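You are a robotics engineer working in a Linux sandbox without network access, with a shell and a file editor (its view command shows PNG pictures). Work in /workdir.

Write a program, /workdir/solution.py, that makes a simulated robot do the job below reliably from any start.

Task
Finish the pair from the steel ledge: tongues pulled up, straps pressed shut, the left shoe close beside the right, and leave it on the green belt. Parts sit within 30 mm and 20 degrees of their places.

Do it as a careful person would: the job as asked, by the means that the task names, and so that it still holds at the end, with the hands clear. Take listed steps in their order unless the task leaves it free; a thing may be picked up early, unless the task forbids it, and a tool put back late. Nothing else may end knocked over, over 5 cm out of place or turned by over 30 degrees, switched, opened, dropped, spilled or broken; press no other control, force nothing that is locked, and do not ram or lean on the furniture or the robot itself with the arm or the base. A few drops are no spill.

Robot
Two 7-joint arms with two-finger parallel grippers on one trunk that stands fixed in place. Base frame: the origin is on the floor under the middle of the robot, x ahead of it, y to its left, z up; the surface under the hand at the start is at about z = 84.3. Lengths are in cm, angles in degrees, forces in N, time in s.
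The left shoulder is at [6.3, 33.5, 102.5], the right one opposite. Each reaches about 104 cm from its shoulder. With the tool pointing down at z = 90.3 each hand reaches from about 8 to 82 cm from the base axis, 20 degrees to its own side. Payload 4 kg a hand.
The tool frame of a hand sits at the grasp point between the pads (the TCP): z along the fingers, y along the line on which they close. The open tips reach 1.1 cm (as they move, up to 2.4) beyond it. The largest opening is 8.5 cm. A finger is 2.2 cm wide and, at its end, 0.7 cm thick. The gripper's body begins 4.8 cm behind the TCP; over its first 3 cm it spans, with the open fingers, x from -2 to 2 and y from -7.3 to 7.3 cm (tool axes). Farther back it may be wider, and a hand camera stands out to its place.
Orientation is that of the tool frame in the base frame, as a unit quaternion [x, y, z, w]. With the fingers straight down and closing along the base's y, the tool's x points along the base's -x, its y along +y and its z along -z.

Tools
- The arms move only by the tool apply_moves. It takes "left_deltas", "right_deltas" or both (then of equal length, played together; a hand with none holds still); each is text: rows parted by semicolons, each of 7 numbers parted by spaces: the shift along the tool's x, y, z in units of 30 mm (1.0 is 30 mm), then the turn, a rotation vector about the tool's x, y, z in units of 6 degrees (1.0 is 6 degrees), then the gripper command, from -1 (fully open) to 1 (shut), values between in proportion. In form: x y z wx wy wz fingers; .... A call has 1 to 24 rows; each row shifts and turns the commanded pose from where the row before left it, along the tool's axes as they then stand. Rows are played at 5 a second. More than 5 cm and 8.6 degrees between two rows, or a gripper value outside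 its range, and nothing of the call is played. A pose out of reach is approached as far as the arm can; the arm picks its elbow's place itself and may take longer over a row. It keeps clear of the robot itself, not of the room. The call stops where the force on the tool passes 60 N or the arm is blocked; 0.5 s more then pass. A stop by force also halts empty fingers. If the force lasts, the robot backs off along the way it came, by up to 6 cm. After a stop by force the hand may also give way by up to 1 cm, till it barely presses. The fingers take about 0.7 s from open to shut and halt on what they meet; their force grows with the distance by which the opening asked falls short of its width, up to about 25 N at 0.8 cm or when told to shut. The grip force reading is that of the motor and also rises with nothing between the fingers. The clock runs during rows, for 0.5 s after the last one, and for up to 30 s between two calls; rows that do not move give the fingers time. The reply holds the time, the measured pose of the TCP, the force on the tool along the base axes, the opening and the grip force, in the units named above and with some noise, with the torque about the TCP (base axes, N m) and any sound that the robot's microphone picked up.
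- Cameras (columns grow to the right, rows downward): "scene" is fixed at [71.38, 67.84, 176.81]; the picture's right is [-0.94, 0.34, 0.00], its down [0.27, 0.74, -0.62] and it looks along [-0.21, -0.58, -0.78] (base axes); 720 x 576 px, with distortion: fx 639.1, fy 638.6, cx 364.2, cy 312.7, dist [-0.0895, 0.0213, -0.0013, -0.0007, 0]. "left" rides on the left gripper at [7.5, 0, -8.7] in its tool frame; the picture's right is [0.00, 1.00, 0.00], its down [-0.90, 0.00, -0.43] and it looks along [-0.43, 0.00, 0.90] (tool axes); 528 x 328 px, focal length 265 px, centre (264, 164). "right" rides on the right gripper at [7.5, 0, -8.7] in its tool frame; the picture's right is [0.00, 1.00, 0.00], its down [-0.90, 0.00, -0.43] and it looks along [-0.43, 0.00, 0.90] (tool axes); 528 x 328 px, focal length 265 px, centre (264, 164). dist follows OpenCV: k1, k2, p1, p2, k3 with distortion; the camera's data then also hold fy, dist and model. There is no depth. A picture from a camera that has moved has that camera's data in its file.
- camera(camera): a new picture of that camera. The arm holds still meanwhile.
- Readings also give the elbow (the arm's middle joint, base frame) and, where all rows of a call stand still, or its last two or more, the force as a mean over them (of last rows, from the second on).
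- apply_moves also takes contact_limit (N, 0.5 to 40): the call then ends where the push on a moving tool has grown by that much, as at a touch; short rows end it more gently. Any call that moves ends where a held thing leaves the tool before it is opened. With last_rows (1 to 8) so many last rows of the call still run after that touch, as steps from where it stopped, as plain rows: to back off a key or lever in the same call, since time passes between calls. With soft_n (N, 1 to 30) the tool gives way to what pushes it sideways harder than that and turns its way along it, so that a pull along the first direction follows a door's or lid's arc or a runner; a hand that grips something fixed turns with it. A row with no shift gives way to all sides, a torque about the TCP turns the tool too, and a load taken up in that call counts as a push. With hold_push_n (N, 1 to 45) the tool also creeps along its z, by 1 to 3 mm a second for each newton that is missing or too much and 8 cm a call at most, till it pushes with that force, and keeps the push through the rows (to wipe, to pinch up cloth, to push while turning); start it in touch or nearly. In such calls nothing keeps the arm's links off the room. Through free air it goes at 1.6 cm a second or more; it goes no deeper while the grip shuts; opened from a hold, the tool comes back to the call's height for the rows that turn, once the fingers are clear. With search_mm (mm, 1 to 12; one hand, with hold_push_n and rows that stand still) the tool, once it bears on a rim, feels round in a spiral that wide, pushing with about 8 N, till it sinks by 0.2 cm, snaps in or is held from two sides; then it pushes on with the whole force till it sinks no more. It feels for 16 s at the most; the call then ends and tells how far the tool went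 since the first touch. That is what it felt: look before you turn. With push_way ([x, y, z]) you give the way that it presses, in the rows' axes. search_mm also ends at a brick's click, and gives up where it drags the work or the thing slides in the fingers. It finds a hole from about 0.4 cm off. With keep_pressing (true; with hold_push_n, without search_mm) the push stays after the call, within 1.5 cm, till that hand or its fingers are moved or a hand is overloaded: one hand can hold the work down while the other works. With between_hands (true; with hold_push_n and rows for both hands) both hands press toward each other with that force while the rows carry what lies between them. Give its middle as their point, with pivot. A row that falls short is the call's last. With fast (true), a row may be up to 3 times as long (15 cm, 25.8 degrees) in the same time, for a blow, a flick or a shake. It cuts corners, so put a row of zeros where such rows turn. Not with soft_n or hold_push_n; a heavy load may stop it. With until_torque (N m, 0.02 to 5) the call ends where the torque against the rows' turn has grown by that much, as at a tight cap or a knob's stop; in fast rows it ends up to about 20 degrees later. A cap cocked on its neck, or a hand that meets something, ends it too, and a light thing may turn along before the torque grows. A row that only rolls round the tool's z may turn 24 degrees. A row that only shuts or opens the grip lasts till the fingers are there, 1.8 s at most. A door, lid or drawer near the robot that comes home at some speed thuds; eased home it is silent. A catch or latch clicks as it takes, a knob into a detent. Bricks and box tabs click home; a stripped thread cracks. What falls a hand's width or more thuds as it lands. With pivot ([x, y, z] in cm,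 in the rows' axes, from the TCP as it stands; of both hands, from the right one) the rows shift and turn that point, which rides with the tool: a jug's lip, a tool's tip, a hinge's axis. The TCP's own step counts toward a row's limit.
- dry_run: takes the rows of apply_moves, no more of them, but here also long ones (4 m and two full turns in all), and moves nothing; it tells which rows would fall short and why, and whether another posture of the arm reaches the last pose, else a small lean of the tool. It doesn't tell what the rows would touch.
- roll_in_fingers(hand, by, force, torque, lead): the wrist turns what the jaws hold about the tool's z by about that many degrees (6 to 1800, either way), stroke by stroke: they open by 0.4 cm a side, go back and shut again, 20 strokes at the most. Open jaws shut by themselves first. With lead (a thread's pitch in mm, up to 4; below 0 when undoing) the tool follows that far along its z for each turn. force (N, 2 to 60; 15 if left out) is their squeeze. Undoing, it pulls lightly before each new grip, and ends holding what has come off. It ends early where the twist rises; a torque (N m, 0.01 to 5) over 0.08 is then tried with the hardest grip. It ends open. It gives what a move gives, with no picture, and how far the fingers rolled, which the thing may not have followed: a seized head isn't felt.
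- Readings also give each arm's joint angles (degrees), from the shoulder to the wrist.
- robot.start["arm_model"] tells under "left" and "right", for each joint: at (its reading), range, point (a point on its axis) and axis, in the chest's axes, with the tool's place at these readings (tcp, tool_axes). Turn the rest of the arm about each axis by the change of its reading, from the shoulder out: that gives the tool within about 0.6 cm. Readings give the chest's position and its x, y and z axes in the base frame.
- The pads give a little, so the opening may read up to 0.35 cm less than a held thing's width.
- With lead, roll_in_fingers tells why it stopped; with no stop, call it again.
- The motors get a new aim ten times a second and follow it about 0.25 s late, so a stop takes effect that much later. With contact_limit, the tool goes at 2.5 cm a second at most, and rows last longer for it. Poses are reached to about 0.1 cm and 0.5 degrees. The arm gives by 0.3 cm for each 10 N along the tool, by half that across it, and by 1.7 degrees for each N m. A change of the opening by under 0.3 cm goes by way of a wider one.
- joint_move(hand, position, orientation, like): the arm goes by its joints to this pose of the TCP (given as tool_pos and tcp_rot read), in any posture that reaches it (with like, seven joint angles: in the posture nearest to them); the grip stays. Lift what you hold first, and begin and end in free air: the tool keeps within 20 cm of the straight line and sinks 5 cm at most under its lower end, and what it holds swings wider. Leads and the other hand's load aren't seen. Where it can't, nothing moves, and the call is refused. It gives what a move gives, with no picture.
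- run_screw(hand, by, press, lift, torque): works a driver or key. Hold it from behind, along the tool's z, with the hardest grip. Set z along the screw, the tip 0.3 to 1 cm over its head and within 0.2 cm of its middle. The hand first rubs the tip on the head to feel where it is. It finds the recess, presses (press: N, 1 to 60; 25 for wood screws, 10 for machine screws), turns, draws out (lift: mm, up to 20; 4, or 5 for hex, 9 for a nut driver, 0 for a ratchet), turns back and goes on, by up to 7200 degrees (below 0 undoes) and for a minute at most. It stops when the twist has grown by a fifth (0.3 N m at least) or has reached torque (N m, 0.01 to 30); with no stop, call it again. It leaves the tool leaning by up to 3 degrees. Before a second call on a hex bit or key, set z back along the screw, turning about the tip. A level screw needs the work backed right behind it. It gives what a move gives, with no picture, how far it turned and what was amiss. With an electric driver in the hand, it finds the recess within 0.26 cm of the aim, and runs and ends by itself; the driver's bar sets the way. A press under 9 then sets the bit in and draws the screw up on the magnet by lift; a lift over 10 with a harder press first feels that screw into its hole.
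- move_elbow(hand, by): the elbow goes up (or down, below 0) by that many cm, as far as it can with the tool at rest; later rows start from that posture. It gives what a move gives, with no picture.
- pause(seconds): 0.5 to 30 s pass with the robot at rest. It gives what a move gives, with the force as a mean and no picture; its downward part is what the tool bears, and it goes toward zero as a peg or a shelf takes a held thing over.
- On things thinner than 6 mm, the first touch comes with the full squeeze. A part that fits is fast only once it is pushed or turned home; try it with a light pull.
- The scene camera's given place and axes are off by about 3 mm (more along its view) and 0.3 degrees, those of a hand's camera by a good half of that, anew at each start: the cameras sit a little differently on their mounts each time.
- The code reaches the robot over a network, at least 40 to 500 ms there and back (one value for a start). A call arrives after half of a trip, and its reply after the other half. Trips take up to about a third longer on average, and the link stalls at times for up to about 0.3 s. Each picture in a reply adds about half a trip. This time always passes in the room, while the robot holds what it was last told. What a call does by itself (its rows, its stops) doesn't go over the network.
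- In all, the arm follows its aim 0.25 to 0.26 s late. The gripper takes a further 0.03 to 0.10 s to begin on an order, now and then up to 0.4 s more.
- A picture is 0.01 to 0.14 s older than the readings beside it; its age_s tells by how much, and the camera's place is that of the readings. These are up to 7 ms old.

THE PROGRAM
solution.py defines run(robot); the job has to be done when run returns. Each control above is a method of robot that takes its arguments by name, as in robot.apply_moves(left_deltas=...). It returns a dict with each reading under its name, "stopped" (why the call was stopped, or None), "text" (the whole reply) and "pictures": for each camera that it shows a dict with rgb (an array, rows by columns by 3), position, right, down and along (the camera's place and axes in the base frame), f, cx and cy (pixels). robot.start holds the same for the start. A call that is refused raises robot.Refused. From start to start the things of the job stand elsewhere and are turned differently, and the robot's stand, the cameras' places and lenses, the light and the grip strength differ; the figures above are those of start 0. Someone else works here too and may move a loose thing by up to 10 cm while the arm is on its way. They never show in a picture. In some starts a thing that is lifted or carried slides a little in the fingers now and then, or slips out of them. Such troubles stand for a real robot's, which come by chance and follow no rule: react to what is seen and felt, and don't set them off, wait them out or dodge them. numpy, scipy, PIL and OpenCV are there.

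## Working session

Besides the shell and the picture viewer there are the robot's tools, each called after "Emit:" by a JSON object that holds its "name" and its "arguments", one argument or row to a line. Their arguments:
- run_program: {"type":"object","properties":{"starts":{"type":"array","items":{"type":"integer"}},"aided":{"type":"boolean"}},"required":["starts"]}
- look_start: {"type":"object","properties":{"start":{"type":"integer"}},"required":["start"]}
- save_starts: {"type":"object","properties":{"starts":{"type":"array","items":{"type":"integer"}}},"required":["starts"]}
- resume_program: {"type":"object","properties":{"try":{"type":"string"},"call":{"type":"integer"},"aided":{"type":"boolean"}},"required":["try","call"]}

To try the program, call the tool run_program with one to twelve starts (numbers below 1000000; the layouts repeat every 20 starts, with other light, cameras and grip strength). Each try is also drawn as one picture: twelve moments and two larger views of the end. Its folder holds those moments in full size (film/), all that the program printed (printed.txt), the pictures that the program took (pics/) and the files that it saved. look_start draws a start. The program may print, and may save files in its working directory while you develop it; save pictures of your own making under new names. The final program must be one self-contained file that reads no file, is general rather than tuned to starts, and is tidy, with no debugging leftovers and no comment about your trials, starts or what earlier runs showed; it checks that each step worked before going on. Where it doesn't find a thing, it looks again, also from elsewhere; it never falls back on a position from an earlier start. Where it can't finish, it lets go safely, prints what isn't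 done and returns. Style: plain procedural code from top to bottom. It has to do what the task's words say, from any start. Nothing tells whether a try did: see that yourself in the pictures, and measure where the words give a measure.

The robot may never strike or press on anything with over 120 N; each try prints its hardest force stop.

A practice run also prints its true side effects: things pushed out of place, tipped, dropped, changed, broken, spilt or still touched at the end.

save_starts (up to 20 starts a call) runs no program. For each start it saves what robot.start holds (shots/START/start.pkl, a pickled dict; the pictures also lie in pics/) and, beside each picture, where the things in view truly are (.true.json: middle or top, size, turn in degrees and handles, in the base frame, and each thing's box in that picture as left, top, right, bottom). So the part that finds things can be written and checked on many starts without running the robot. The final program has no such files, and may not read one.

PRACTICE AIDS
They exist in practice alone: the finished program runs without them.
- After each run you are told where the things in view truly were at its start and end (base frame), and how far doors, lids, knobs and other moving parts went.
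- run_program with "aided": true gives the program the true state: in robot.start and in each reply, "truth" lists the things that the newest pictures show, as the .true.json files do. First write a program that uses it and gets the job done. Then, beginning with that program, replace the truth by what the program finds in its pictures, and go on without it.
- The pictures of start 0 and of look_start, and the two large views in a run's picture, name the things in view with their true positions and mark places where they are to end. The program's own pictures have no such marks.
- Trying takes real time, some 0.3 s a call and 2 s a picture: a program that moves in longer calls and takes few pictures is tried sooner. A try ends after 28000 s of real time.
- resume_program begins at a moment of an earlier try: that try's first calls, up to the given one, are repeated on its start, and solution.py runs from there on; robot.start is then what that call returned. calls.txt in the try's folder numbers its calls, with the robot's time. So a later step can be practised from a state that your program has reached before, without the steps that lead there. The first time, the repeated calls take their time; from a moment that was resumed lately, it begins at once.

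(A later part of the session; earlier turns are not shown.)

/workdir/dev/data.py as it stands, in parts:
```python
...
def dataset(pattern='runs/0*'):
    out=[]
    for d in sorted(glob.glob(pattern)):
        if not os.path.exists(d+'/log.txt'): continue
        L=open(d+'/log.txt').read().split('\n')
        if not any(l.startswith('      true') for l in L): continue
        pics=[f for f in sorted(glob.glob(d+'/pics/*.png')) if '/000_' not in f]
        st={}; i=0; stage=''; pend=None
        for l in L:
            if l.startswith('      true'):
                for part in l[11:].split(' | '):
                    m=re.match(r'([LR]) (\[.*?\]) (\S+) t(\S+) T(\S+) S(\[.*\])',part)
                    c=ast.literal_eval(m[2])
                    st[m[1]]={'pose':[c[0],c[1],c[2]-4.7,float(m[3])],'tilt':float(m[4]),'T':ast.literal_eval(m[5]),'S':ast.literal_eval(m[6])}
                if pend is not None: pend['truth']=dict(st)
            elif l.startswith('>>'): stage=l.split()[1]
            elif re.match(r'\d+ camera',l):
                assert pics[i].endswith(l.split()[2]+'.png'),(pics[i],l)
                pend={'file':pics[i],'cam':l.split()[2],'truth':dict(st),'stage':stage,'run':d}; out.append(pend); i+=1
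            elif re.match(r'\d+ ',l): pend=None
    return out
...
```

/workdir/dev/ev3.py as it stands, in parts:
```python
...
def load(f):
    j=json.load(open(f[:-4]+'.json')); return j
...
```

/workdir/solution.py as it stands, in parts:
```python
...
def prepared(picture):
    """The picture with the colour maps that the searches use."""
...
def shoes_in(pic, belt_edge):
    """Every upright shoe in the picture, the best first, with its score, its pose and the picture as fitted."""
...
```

View /workdir/runs/022_start112/film.png

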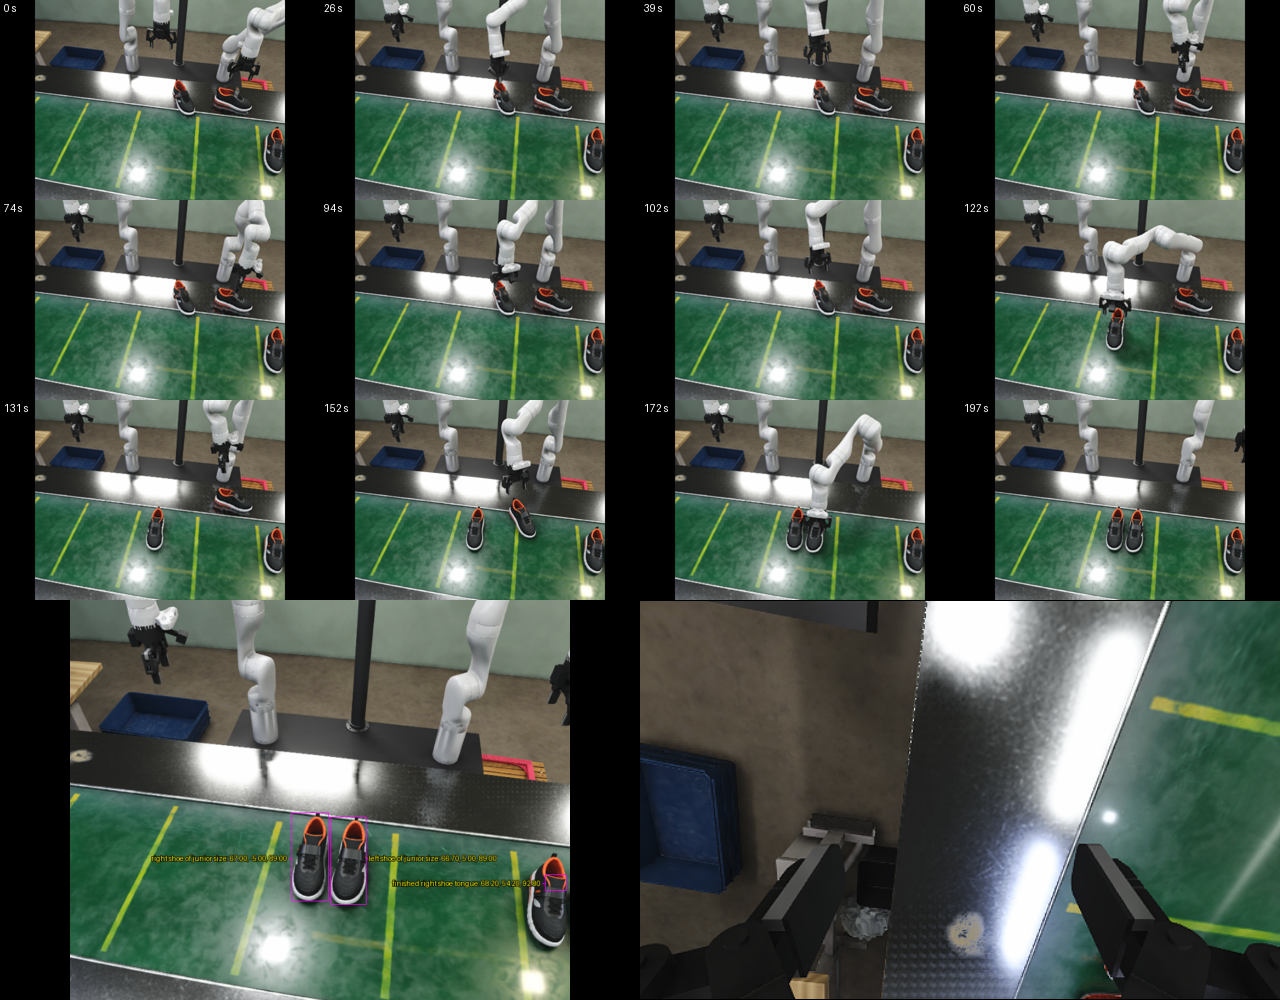

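View /workdir/runs/023_start126/film.png

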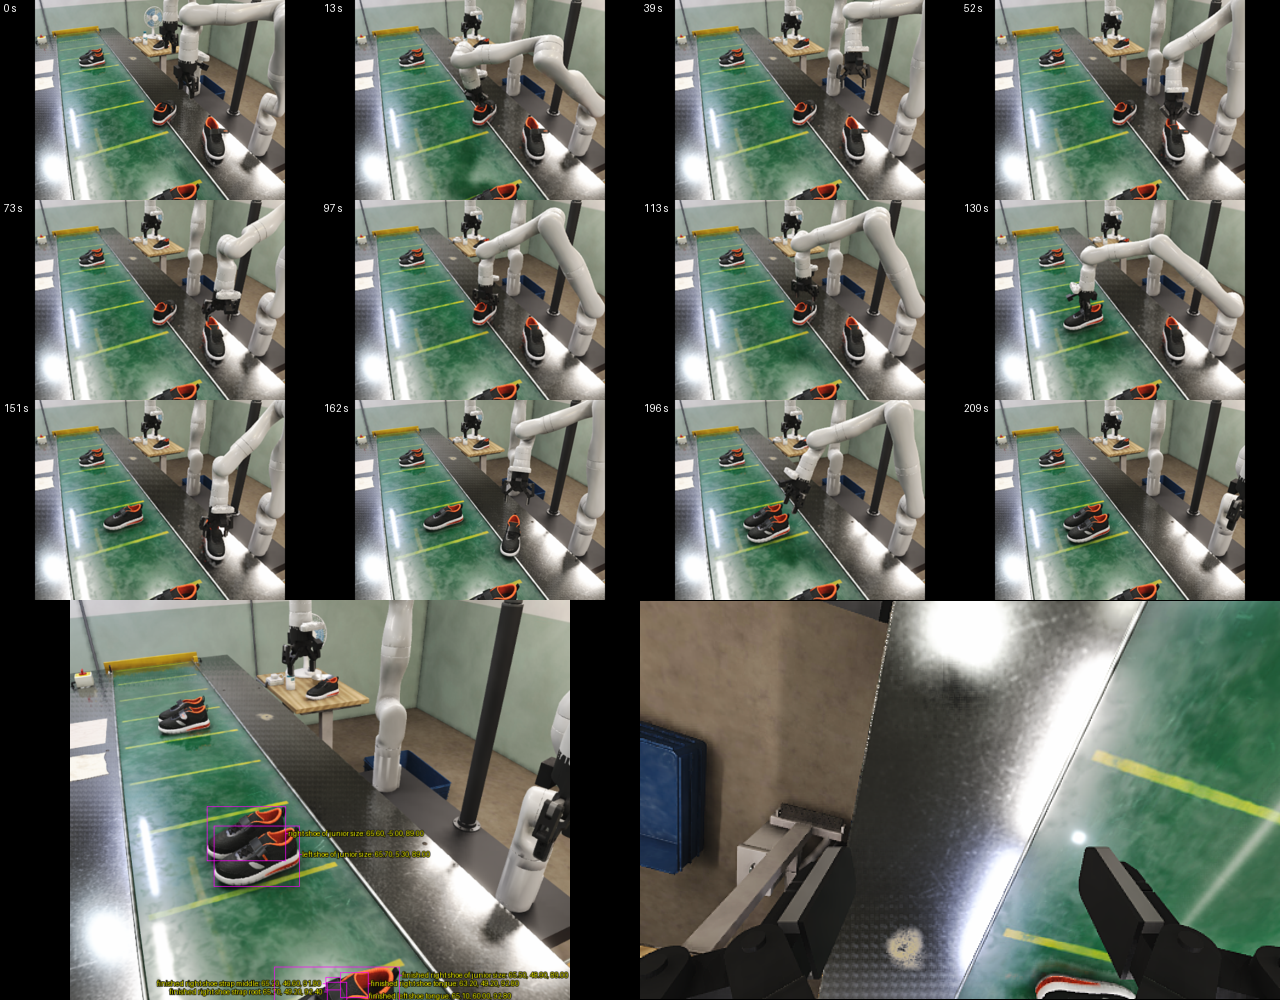

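```bash
cd /workdir && python3 - <<'E'
import glob, json, numpy as np, sys
from PIL import Image
sys.path.insert(0,'.')
import solution as S
for d,edge in (('runs/022_start112',50.0),('runs/023_start126',45.0)):
    print(d)
    for f in sorted(glob.glob(d+'/pics/*.png')):
        meta=json.load(open(f[:-4]+'.json'))
        if 'scene' not in f and int(f.split('/')[-1][:3])<70: continue
        pic=dict(meta); pic['rgb']=np.array(Image.open(f).convert('RGB'))
        try:
            p=S.prepared(pic)
            print('  ',f.split('/')[-1],[ (np.round(s['pose'][[0,1,3]],1).tolist(),round(s['score'],2)) for s in S.shoes_in(p,edge) if s['pose'][1]<42])
        except Exception as e:
            print('  ',f,repr(e),list(meta)); break
E
```

```text
runs/022_start112
   000_scene.png [([44.9, 6.4, -61.7], np.float64(0.94)), ([41.2, 34.9, -12.8], np.float64(0.92))]
   065_scene.png [([41.4, 35.1, -11.2], np.float64(0.9)), ([45.0, 6.5, -60.5], np.float64(0.84))]
   072_left.png [([44.4, 6.7, -61.9], np.float64(0.9))]
   086_left.png [([67.2, -5.1, -89.8], np.float64(0.91))]
   087_scene.png [([67.7, -5.3, -89.1], np.float64(0.91)), ([41.4, 35.1, -11.1], np.float64(0.89))]
   091_left.png [([40.6, 35.6, -12.0], np.float64(0.94))]
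   094_left.png [([40.7, 35.7, -12.1], np.float64(0.88))]
   106_left.png [([57.0, 18.6, -55.1], np.float64(0.8))]
   107_scene.png [([67.7, -5.3, -89.1], np.float64(0.92)), ([57.3, 17.9, -57.0], np.float64(0.81))]
   110_left.png [([56.9, 18.5, -55.0], np.float64(0.94)), ([66.9, -4.7, -89.3], np.float64(0.9))]
   113_left.png [([57.0, 18.5, -55.4], np.float64(0.91))]
   125_left.png [([66.9, 4.9, -90.4], np.float64(0.86)), ([67.1, -4.9, -89.3], np.float64(0.76))]
   128_left.png [([66.8, 4.9, -90.0], np.float64(0.94)), ([67.1, -4.9, -89.6], np.float64(0.86))]
   131_left.png [([66.9, 4.8, -90.3], np.float64(0.89)), ([67.1, -4.9, -89.1], np.float64(0.83))]
   133_left.png [([66.9, 4.8, -90.5], np.float64(0.95)), ([67.1, -4.9, -88.8], np.float64(0.74))]
   136_left.png [([67.1, -5.0, -89.4], np.float64(0.92)), ([66.8, 4.7, -89.9], np.float64(0.89))]
   138_left.png [([66.8, 4.8, -90.2], np.float64(0.89)), ([67.2, -5.0, -89.4], np.float64(0.81))]
   140_left.png [([67.1, -5.1, -89.6], np.float64(0.97)), ([66.8, 4.7, -90.7], np.float64(0.84))]
runs/023_start126
   000_scene.png [([43.3, -1.1, 128.4], np.float64(0.94)), ([33.4, 29.4, -20.2], np.float64(0.8))]
   065_scene.png [([43.1, -1.2, 127.7], np.float64(0.9)), ([33.3, 29.6, -19.9], np.float64(0.74))]
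   071_left.png [([43.0, -1.9, 128.7], np.float64(0.91))]
   086_left.png [([65.6, -5.0, -90.0], np.float64(0.92))]
   087_scene.png [([65.7, -4.2, -90.6], np.float64(0.78)), ([33.3, 29.6, -20.0], np.float64(0.76))]
   091_left.png [([33.1, 29.0, -21.1], np.float64(0.93))]
   094_left.png [([33.1, 29.1, -21.4], np.float64(0.9))]
   105_left.png [([41.3, 23.1, -38.1], np.float64(0.88))]
   106_scene.png [([41.6, 23.6, -37.8], np.float64(0.9)), ([65.7, -4.2, -90.8], np.float64(0.79))]
   109_left.png [([41.2, 23.1, -37.7], np.float64(0.93))]
   112_left.png [([41.3, 23.1, -38.1], np.float64(0.87))]
   125_left.png [([65.8, 5.2, -87.7], np.float64(0.92)), ([65.6, -4.9, -89.6], np.float64(0.79))]
   128_left.png [([65.7, 5.2, -87.3], np.float64(0.96)), ([65.6, -4.8, -90.1], np.float64(0.91))]
   130_left.png [([65.8, 5.2, -87.5], np.float64(0.92)), ([65.6, -4.8, -89.6], np.float64(0.82))]
   133_left.png [([65.8, 5.2, -87.8], np.float64(0.89)), ([65.6, -4.7, -89.1], np.float64(0.81))]
   136_left.png [([65.7, 5.0, -87.2], np.float64(0.97)), ([65.6, -5.0, -89.8], np.float64(0.96))]
   138_left.png [([65.7, 5.1, -87.4], np.float64(0.87)), ([65.6, -5.0, -89.9], np.float64(0.84))]
   140_left.png [([65.6, -5.0, -89.9], np.float64(0.97)), ([65.7, 4.9, -88.1], np.float64(0.82))]
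```

```bash
cd /workdir && cmp solution.py dev/main_v4.py && echo "solution = v4"; sed -n 70,90p runs/022_start112/calls.txt | tr '\n' ';'; echo; sed -n 70,90p runs/023_start126/calls.txt | tr '\n' ';'
```

```text
solution = v4
70 124.5 s camera;71 127.1 s apply_moves;72 131.2 s joint_move;73 131.4 s camera;74 133.3 s apply_moves;75 133.4 s dry_run;76 133.6 s camera;77 135.5 s apply_moves;78 138.8 s apply_moves;79 140.7 s apply_moves;80 143.0 s apply_moves;81 145.8 s apply_moves;82 147.0 s apply_moves;83 148.5 s apply_moves;84 150.2 s apply_moves;85 151.8 s apply_moves;86 152.0 s camera;87 152.3 s camera;88 153.2 s dry_run;89 154.9 s apply_moves;90 155.0 s camera;
70 134.9 s camera;71 135.2 s camera;72 137.7 s apply_moves;73 142.8 s joint_move;74 142.9 s camera;75 145.0 s apply_moves;76 145.1 s dry_run;77 145.3 s camera;78 147.2 s apply_moves;79 150.6 s apply_moves;80 153.3 s apply_moves;81 155.8 s apply_moves;82 156.9 s apply_moves;83 158.4 s apply_moves;84 160.1 s apply_moves;85 161.7 s apply_moves;86 161.9 s camera;87 162.2 s camera;88 163.1 s dry_run;89 164.8 s apply_moves;90 164.9 s camera;
```

```bash
cd /workdir && cat > solution.py <<'E'
def run(robot):
    s = robot.start
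    print('stopped', s.get('stopped'), 'width', s['left_grip_width'], 'grip', s['left_grip_force'], 'force', s['left_contact_force'])
    print(s.get('text', '')[:300])
E
```

```text
(no output)
```

Emit:
{"name": "resume_program", "arguments": {
  "try": "022_start112",
  "call": 79
}}

```text
start 112: the program ran to its end; ended at 139 s after 0 calls; force stops 0; side effects: shoe left is still touched; shoe left strap is still touched; picture: runs/024_start112/film.png
truly, at the start (base frame, cm): green belt top [75.0, 0.0, 84.3], turned -90.0 degrees; left shoe of junior size middle [40.3, 35.3, 89.7], turned -13.0 degrees; right shoe of junior size middle [44.0, 6.8, 89.7], turned -61.0 degrees; left shoe strap root middle [40.6, 35.5, 93.2], turned to 7.6 degrees (shut 0.0, open 33.0); left shoe strap middle middle [38.0, 36.3, 93.5], turned to 28.8 degrees (shut 0.0, open 54.0); left shoe tongue middle [39.9, 33.4, 92.2], turned to -55.0 degrees (shut 0.0, open -55.0); left shoe strap middle [35.5, 36.6, 93.2], turned to 32.0 degrees (shut 0.0, open 57.0); paper wad middle [40.5, 36.9, 88.5], turned -13.0 degrees; right shoe strap middle middle [45.3, 4.7, 92.9], turned to 11.0 degrees (shut 0.0, open 36.0); right shoe tongue middle [42.3, 5.9, 92.2], turned to -55.0 degrees (shut 0.0, open -55.0); right shoe strap middle [45.7, 2.6, 91.5], turned to 20.0 degrees (shut 0.0, open 45.0); right shoe strap root middle [44.1, 7.1, 93.1], turned to 2.7 degrees (shut 0.0, open 28.0); paper wad middle [45.4, 7.7, 88.5], turned -60.0 degrees; finished right shoe tongue middle [68.2, 54.2, 92.8], turned to -0.0 degrees (shut 0.0, open -55.0); finished right shoe strap middle [69.2, 50.5, 89.9], turned to 0.1 degrees (shut 0.0, open 47.0); finished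 right shoe strap middle middle [70.2, 51.6, 91.8], turned to -0.0 degrees (shut 0.0, open 45.0)
truly, at the end (base frame, cm): green belt top [75.0, 0.0, 84.3], turned -90.0 degrees; left shoe of junior size middle [40.5, 35.6, 89.7], turned -12.0 degrees; right shoe of junior size middle [67.1, -5.0, 89.0], turned -89.0 degrees; left shoe strap root middle [40.7, 35.7, 93.1], turned to 2.0 degrees (shut 0.0, open 33.0); left shoe strap middle middle [38.2, 36.0, 92.6], turned to -0.6 degrees (shut 0.0, open 54.0); paper wad middle [40.8, 37.2, 88.5], turned -12.0 degrees; left shoe strap middle [36.9, 35.4, 90.7], turned to -3.2 degrees (shut 0.0, open 57.0); left shoe tongue middle [40.0, 33.3, 93.7], turned to 5.5 degrees (shut 0.0, open -55.0); finished right shoe strap middle [69.2, 50.5, 89.9], turned to 0.1 degrees (shut 0.0, open 47.0); finished right shoe tongue middle [68.2, 54.2, 92.8], turned to -0.0 degrees (shut 0.0, open -55.0); finished right shoe strap middle middle [70.2, 51.6, 91.8], turned to -0.0 degrees (shut 0.0, open 45.0); finished right shoe of junior size middle [70.5, 53.9, 89.0], turned -95.0 degrees; finished right shoe strap root middle [70.7, 54.2, 92.4], turned to 0.0 degrees (shut 0.0, open 32.0); finished left shoe tongue middle [70.1, 65.0, 92.8], turned to -0.0 degrees (shut 0.0, open -55.0); finished left shoe of junior size middle [72.4, 64.8, 89.0], turned -94.0 degrees
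truly, parts that move: left shoe strap root turns from 0 (shut) to 33 (open) degrees: 7.6 at the start, 1.8 to 7.6 on the way, 2 at the end; left shoe strap middle turns from 0 (shut) to 54 (open) degrees: 28.8 at the start, -0.6 to 28.8 on the way, -0.6 at the end; left shoe tongue turns from 0 (shut) to -55 (open) degrees: -55 at the start, -55 to 5.6 on the way, 5.5 at the end; left shoe strap turns from 0 (shut) to 57 (open) degrees: 32 at the start, -3.5 to 32 on the way, -3.2 at the end; right shoe strap middle turns from 0 (shut) to 36 (open) degrees: 11 at the start, -3.6 to 11 on the way, -3.6 at the end; right shoe tongue turns from 0 (shut) to -55 (open) degrees: -55 at the start, -55 to 5.8 on the way, 5.8 at the end; right shoe strap turns from 0 (shut) to 45 (open) degrees: 20 at the start, -0.8 to 20 on the way, 0.3 at the end; right shoe strap root turns from 0 (shut) to 28 (open) degrees: 2.7 at the start, 1.4 to 3.1 on the way, 3.1 at the end
stopped None width 7.14 grip 20.5 force [0.7, 1.0, 0.1]
time_s: 138.6
left_tool_pos: [40.06, 35.03, 90.85]
left_tcp_rot: [0.774, 0.628, 0.068, -0.055]
left_contact_force: [0.7, 1.0, 0.1]
left_mean force: [0.15, 0.35, 0.51]
left_moment: [0.0, -0.02, -0.04]
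left_grip_width: 7.14
left_grip_force: 20.5
left_joint angles: [8.9, 14.4, 4.2, 119.7, 12.6, 45.4, -
```

Emit:
{"name": "resume_program", "arguments": {
  "try": "022_start112",
  "call": 81
}}

```text
start 112: the program ran to its end; ended at 143 s after 0 calls; force stops 0; side effects: shoe left is still touched; shoe left strap is still touched; picture: runs/025_start112/film.png
truly, at the start (base frame, cm): green belt top [75.0, 0.0, 84.3], turned -90.0 degrees; left shoe of junior size middle [40.3, 35.3, 89.7], turned -13.0 degrees; right shoe of junior size middle [44.0, 6.8, 89.7], turned -61.0 degrees; left shoe strap root middle [40.6, 35.5, 93.2], turned to 7.6 degrees (shut 0.0, open 33.0); left shoe strap middle middle [38.0, 36.3, 93.5], turned to 28.8 degrees (shut 0.0, open 54.0); left shoe tongue middle [39.9, 33.4, 92.2], turned to -55.0 degrees (shut 0.0, open -55.0); left shoe strap middle [35.5, 36.6, 93.2], turned to 32.0 degrees (shut 0.0, open 57.0); paper wad middle [40.5, 36.9, 88.5], turned -13.0 degrees; right shoe strap middle middle [45.3, 4.7, 92.9], turned to 11.0 degrees (shut 0.0, open 36.0); right shoe tongue middle [42.3, 5.9, 92.2], turned to -55.0 degrees (shut 0.0, open -55.0); right shoe strap middle [45.7, 2.6, 91.5], turned to 20.0 degrees (shut 0.0, open 45.0); right shoe strap root middle [44.1, 7.1, 93.1], turned to 2.7 degrees (shut 0.0, open 28.0); paper wad middle [45.4, 7.7, 88.5], turned -60.0 degrees; finished right shoe tongue middle [68.2, 54.2, 92.8], turned to -0.0 degrees (shut 0.0, open -55.0); finished right shoe strap middle [69.2, 50.5, 89.9], turned to 0.1 degrees (shut 0.0, open 47.0); finished right shoe strap middle middle [70.2, 51.6, 91.8], turned to -0.0 degrees (shut 0.0, open 45.0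)
truly, at the end (base frame, cm): green belt top [75.0, 0.0, 84.3], turned -90.0 degrees; left shoe of junior size middle [56.1, 17.6, 91.6], turned -57.0 degrees; right shoe of junior size middle [67.1, -5.0, 89.0], turned -89.0 degrees; left shoe strap root middle [56.4, 17.6, 95.0], turned to 2.1 degrees (shut 0.0, open 33.0); left shoe strap middle middle [54.8, 19.6, 94.5], turned to -0.7 degrees (shut 0.0, open 54.0); left shoe strap middle [53.4, 20.1, 92.6], turned to -3.2 degrees (shut 0.0, open 57.0); left shoe tongue middle [54.2, 16.4, 95.6], turned to 5.5 degrees (shut 0.0, open -55.0); right shoe tongue middle [64.7, -5.0, 92.9], turned to 5.8 degrees (shut 0.0, open -55.0); right shoe strap root middle [67.2, -4.8, 92.4], turned to 3.1 degrees (shut 0.0, open 28.0); right shoe strap middle middle [67.1, -7.4, 91.9], turned to -3.6 degrees (shut 0.0, open 36.0); finished right shoe strap middle [69.2, 50.5, 89.9], turned to 0.1 degrees (shut 0.0, open 47.0); finished right shoe strap middle middle [70.2, 51.6, 91.8], turned to -0.0 degrees (shut 0.0, open 45.0); finished right shoe tongue middle [68.2, 54.2, 92.8], turned to -0.0 degrees (shut 0.0, open -55.0); finished right shoe of junior size middle [70.5, 53.9, 89.0], turned -95.0 degrees; finished right shoe strap root middle [70.7, 54.2, 92.4], turned to 0.0 degrees (shut 0.0, open 32.0)
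truly, parts that move: left shoe strap root turns from 0 (shut) to 33 (open) degrees: 7.6 at the start, 2 to 7.6 on the way, 2.1 at the end; left shoe strap middle turns from 0 (shut) to 54 (open) degrees: 28.8 at the start, -0.7 to 28.8 on the way, -0.7 at the end; left shoe tongue turns from 0 (shut) to -55 (open) degrees: -55 at the start, -55 to 5.5 on the way, 5.5 at the end; left shoe strap turns from 0 (shut) to 57 (open) degrees: 32 at the start, -3.2 to 32 on the way, -3.2 at the end; right shoe strap middle turns from 0 (shut) to 36 (open) degrees: 11 at the start, -3.6 to 11 on the way, -3.6 at the end; right shoe tongue turns from 0 (shut) to -55 (open) degrees: -55 at the start, -55 to 5.8 on the way, 5.8 at the end; right shoe strap turns from 0 (shut) to 45 (open) degrees: 20 at the start, 20 to 20 on the way, 20 at the end; right shoe strap root turns from 0 (shut) to 28 (open) degrees: 2.7 at the start, 2.7 to 3.1 on the way, 3.1 at the end
stopped None width 7.13 grip 20.2 force [-0.6, -0.1, -2.1]
time_s: 143.2
left_tool_pos: [55.43, 17.57, 92.77]
left_tcp_rot: [0.955, 0.284, 0.083, -0.025]
left_contact_force: [-0.6, -0.1, -2.1]
left_moment: [0.04, 0.03, 0.01]
left_grip_width: 7.13
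left_grip_force: 20.2
left_joint angles: [15.3, 31.0, -10.5, 88.9, 16.6, 56.3, -65.9]
left_elbow: [26.62, 27.97,
```

Emit:
{"name": "resume_program", "arguments": {
  "try": "023_start126",
  "call": 80
}}

```text
start 126: the program ran to its end; ended at 152 s after 0 calls; force stops 0; side effects: shoe left is still touched; shoe left strap is still touched; picture: runs/026_start126/film.png
truly, at the start (base frame, cm): green belt top [70.0, -5.0, 84.3], turned -90.0 degrees; left shoe of junior size middle [33.0, 28.8, 89.7], turned -21.0 degrees; right shoe of junior size middle [43.2, -1.7, 89.7], turned 129.0 degrees; left shoe strap root middle [33.3, 28.9, 93.2], turned to 7.6 degrees (shut 0.0, open 33.0); left shoe tongue middle [32.3, 26.9, 92.2], turned to -55.0 degrees (shut 0.0, open -55.0); left shoe strap middle middle [30.9, 30.1, 93.5], turned to 28.8 degrees (shut 0.0, open 54.0); right shoe strap middle [40.8, 2.1, 91.5], turned to 20.0 degrees (shut 0.0, open 45.0); right shoe strap middle middle [41.6, 0.2, 92.9], turned to 11.0 degrees (shut 0.0, open 36.0); right shoe tongue middle [44.8, -0.4, 92.1], turned to -55.0 degrees (shut 0.0, open -55.0); right shoe strap root middle [43.2, -2.0, 93.1], turned to 2.7 degrees (shut 0.0, open 28.0); left shoe strap middle [28.5, 30.8, 93.2], turned to 32.0 degrees (shut 0.0, open 57.0); paper wad middle [33.5, 30.3, 88.5], turned -21.0 degrees; paper wad middle [42.0, -2.8, 88.5], turned 130.0 degrees; finished right shoe strap middle [64.2, 45.5, 89.9], turned to 0.1 degrees (shut 0.0, open 47.0); finished right shoe strap middle middle [65.2, 46.6, 91.8], turned to -0.0 degrees (shut 0.0, open 45.0); finished right shoe tongue middle [63.2, 49.2, 92.8], turned to -0.0 degrees (shut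 0.0, open -55.0)
truly, at the end (base frame, cm): green belt top [70.0, -5.0, 84.3], turned -90.0 degrees; left shoe of junior size middle [33.0, 29.0, 89.7], turned -21.0 degrees; right shoe of junior size middle [65.6, -5.0, 89.0], turned -90.0 degrees; left shoe strap root middle [33.3, 29.1, 93.1], turned to 3.6 degrees (shut 0.0, open 33.0); left shoe strap middle middle [30.9, 29.9, 92.7], turned to -2.2 degrees (shut 0.0, open 54.0); paper wad middle [33.5, 30.6, 88.5], turned -21.0 degrees; left shoe tongue middle [32.3, 26.9, 93.6], turned to 6.2 degrees (shut 0.0, open -55.0); finished right shoe strap middle [64.2, 45.5, 89.9], turned to 0.1 degrees (shut 0.0, open 47.0); finished right shoe tongue middle [63.2, 49.2, 92.8], turned to -0.0 degrees (shut 0.0, open -55.0); finished right shoe strap middle middle [65.2, 46.6, 91.8], turned to -0.0 degrees (shut 0.0, open 45.0); finished right shoe of junior size middle [65.5, 48.9, 89.0], turned -95.0 degrees; finished right shoe strap root middle [65.7, 49.2, 92.4], turned to 0.0 degrees (shut 0.0, open 32.0)
truly, parts that move: left shoe strap root turns from 0 (shut) to 33 (open) degrees: 7.6 at the start, 1 to 7.6 on the way, 3.6 at the end; left shoe tongue turns from 0 (shut) to -55 (open) degrees: -55 at the start, -55 to 6.2 on the way, 6.2 at the end; left shoe strap middle turns from 0 (shut) to 54 (open) degrees: 28.8 at the start, -2.2 to 28.8 on the way, -2.2 at the end; right shoe strap turns from 0 (shut) to 45 (open) degrees: 20 at the start, -0.1 to 20 on the way, 0.7 at the end; right shoe strap middle turns from 0 (shut) to 36 (open) degrees: 11 at the start, -4 to 11 on the way, -4 at the end; right shoe tongue turns from 0 (shut) to -55 (open) degrees: -55 at the start, -55 to 8.5 on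 the way, 8.5 at the end; right shoe strap root turns from 0 (shut) to 28 (open) degrees: 2.7 at the start, 1.2 to 3.4 on the way, 3.3 at the end; left shoe strap turns from 0 (shut) to 57 (open) degrees: 32 at the start, -3.6 to 32 on the way, -3.1 at the end
stopped None width 7.07 grip 32.4 force [0.2, 1.4, 0.2]
time_s: 151.7
left_tool_pos: [32.51, 28.56, 90.84]
left_tcp_rot: [0.824, 0.56, 0.07, -0.051]
left_contact_force: [0.2, 1.4, 0.2]
left_mean force: [-0.03, 0.0, 0.29]
left_moment: [0.02, 0.01, 0.02]
left_grip_width: 7.07
left_grip_force: 32.4
left_joint angles: [22.1, 6.7, 1.5, 130.1, 14.1, 44.2, -99.
```

Emit:
{"name": "resume_program", "arguments": {
  "try": "023_start126",
  "call": 81
}}

```text
start 126: the program ran to its end; ended at 154 s after 0 calls; force stops 0; side effects: shoe left is still touched; shoe left strap is still touched; picture: runs/027_start126/film.png
truly, at the start (base frame, cm): green belt top [70.0, -5.0, 84.3], turned -90.0 degrees; left shoe of junior size middle [33.0, 28.8, 89.7], turned -21.0 degrees; right shoe of junior size middle [43.2, -1.7, 89.7], turned 129.0 degrees; left shoe strap root middle [33.3, 28.9, 93.2], turned to 7.6 degrees (shut 0.0, open 33.0); left shoe tongue middle [32.3, 26.9, 92.2], turned to -55.0 degrees (shut 0.0, open -55.0); left shoe strap middle middle [30.9, 30.1, 93.5], turned to 28.8 degrees (shut 0.0, open 54.0); right shoe strap middle [40.8, 2.1, 91.5], turned to 20.0 degrees (shut 0.0, open 45.0); right shoe strap middle middle [41.6, 0.2, 92.9], turned to 11.0 degrees (shut 0.0, open 36.0); right shoe tongue middle [44.8, -0.4, 92.1], turned to -55.0 degrees (shut 0.0, open -55.0); right shoe strap root middle [43.2, -2.0, 93.1], turned to 2.7 degrees (shut 0.0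, open 28.0); left shoe strap middle [28.5, 30.8, 93.2], turned to 32.0 degrees (shut 0.0, open 57.0); paper wad middle [33.5, 30.3, 88.5], turned -21.0 degrees; paper wad middle [42.0, -2.8, 88.5], turned 130.0 degrees; finished right shoe strap middle [64.2, 45.5, 89.9], turned to 0.1 degrees (shut 0.0, open 47.0); finished right shoe strap middle middle [65.2, 46.6, 91.8], turned to -0.0 degrees (shut 0.0, open 45.0); finished right shoe tongue middle [63.2, 49.2, 92.8], turned to -0.0 degrees (shut 0.0, open -55.0)
truly, at the end (base frame, cm): green belt top [70.0, -5.0, 84.3], turned -90.0 degrees; left shoe of junior size middle [41.1, 22.8, 91.3], turned -38.0 degrees; right shoe of junior size middle [65.6, -5.0, 89.0], turned -90.0 degrees; left shoe strap root middle [41.4, 22.8, 94.8], turned to 3.6 degrees (shut 0.0, open 33.0); left shoe strap middle middle [39.3, 24.3, 94.3], turned to -2.3 degrees (shut 0.0, open 54.0); left shoe strap middle [37.8, 24.3, 92.4], turned to -3.1 degrees (shut 0.0, open 57.0); left shoe tongue middle [39.7, 21.0, 95.3], turned to 6.2 degrees (shut 0.0, open -55.0); finished right shoe strap middle middle [65.2, 46.6, 91.8], turned to -0.0 degrees (shut 0.0, open 45.0); finished right shoe tongue middle [63.2, 49.2, 92.8], turned to -0.0 degrees (shut 0.0, open -55.0); right shoe tongue middle [63.3, -4.9, 93.0], turned to 8.5 degrees (shut 0.0, open -55.0); finished right shoe of junior size middle [65.5, 48.9, 89.0], turned -95.0 degrees; finished right shoe strap root middle [65.7, 49.2, 92.4], turned to 0.0 degrees (shut 0.0, open 32.0); right shoe strap root middle [65.7, -4.7, 92.4], turned to 3.3 degrees (shut 0.0, open 28.0); finished left shoe tongue middle [65.1, 60.0, 92.8], turned to -0.0 degrees (shut 0.0,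 open -55.0)
truly, parts that move: left shoe strap root turns from 0 (shut) to 33 (open) degrees: 7.6 at the start, 3.6 to 7.6 on the way, 3.6 at the end; left shoe tongue turns from 0 (shut) to -55 (open) degrees: -55 at the start, -55 to 6.2 on the way, 6.2 at the end; left shoe strap middle turns from 0 (shut) to 54 (open) degrees: 28.8 at the start, -2.3 to 28.8 on the way, -2.3 at the end; right shoe strap turns from 0 (shut) to 45 (open) degrees: 20 at the start, 20 to 20 on the way, 20 at the end; right shoe strap middle turns from 0 (shut) to 36 (open) degrees: 11 at the start, 11 to 11 on the way, 11 at the end; right shoe tongue turns from 0 (shut) to -55 (open) degrees: -55 at the start, -55 to 8.5 on the way, 8.5 at the end; right shoe strap root turns from 0 (shut) to 28 (open) degrees: 2.7 at the start, 2.7 to 3.3 on the way, 3.3 at the end; left shoe strap turns from 0 (shut) to 57 (open) degrees: 32 at the start, -3.1 to 32 on the way, -3.1 at the end
stopped None width 7.08 grip 32.0 force [-0.6, 0.3, -2.3]
time_s: 154.2
left_tool_pos: [40.48, 22.53, 92.47]
left_tcp_rot: [0.898, 0.432, 0.079, -0.037]
left_contact_force: [-0.6, 0.3, -2.3]
left_moment: [0.0, -0.07, 0.0]
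left_grip_width: 7.08
left_grip_force: 32.0
left_joint angles: [23.4, 14.3, -2.0, 115.9, 13.8, 48.2, -85.8]
left_elbow: [15.91, 29.3, 14
```

```bash
cd /workdir && cp dev/main_v4.py solution.py && cmp solution.py runs/023_start129/solution.py && cmp solution.py runs/022_start110/solution.py && md5sum solution.py && echo restored
```

```text
939aebdbaa5a00637de119a7d3e9300e  solution.py
restored
```

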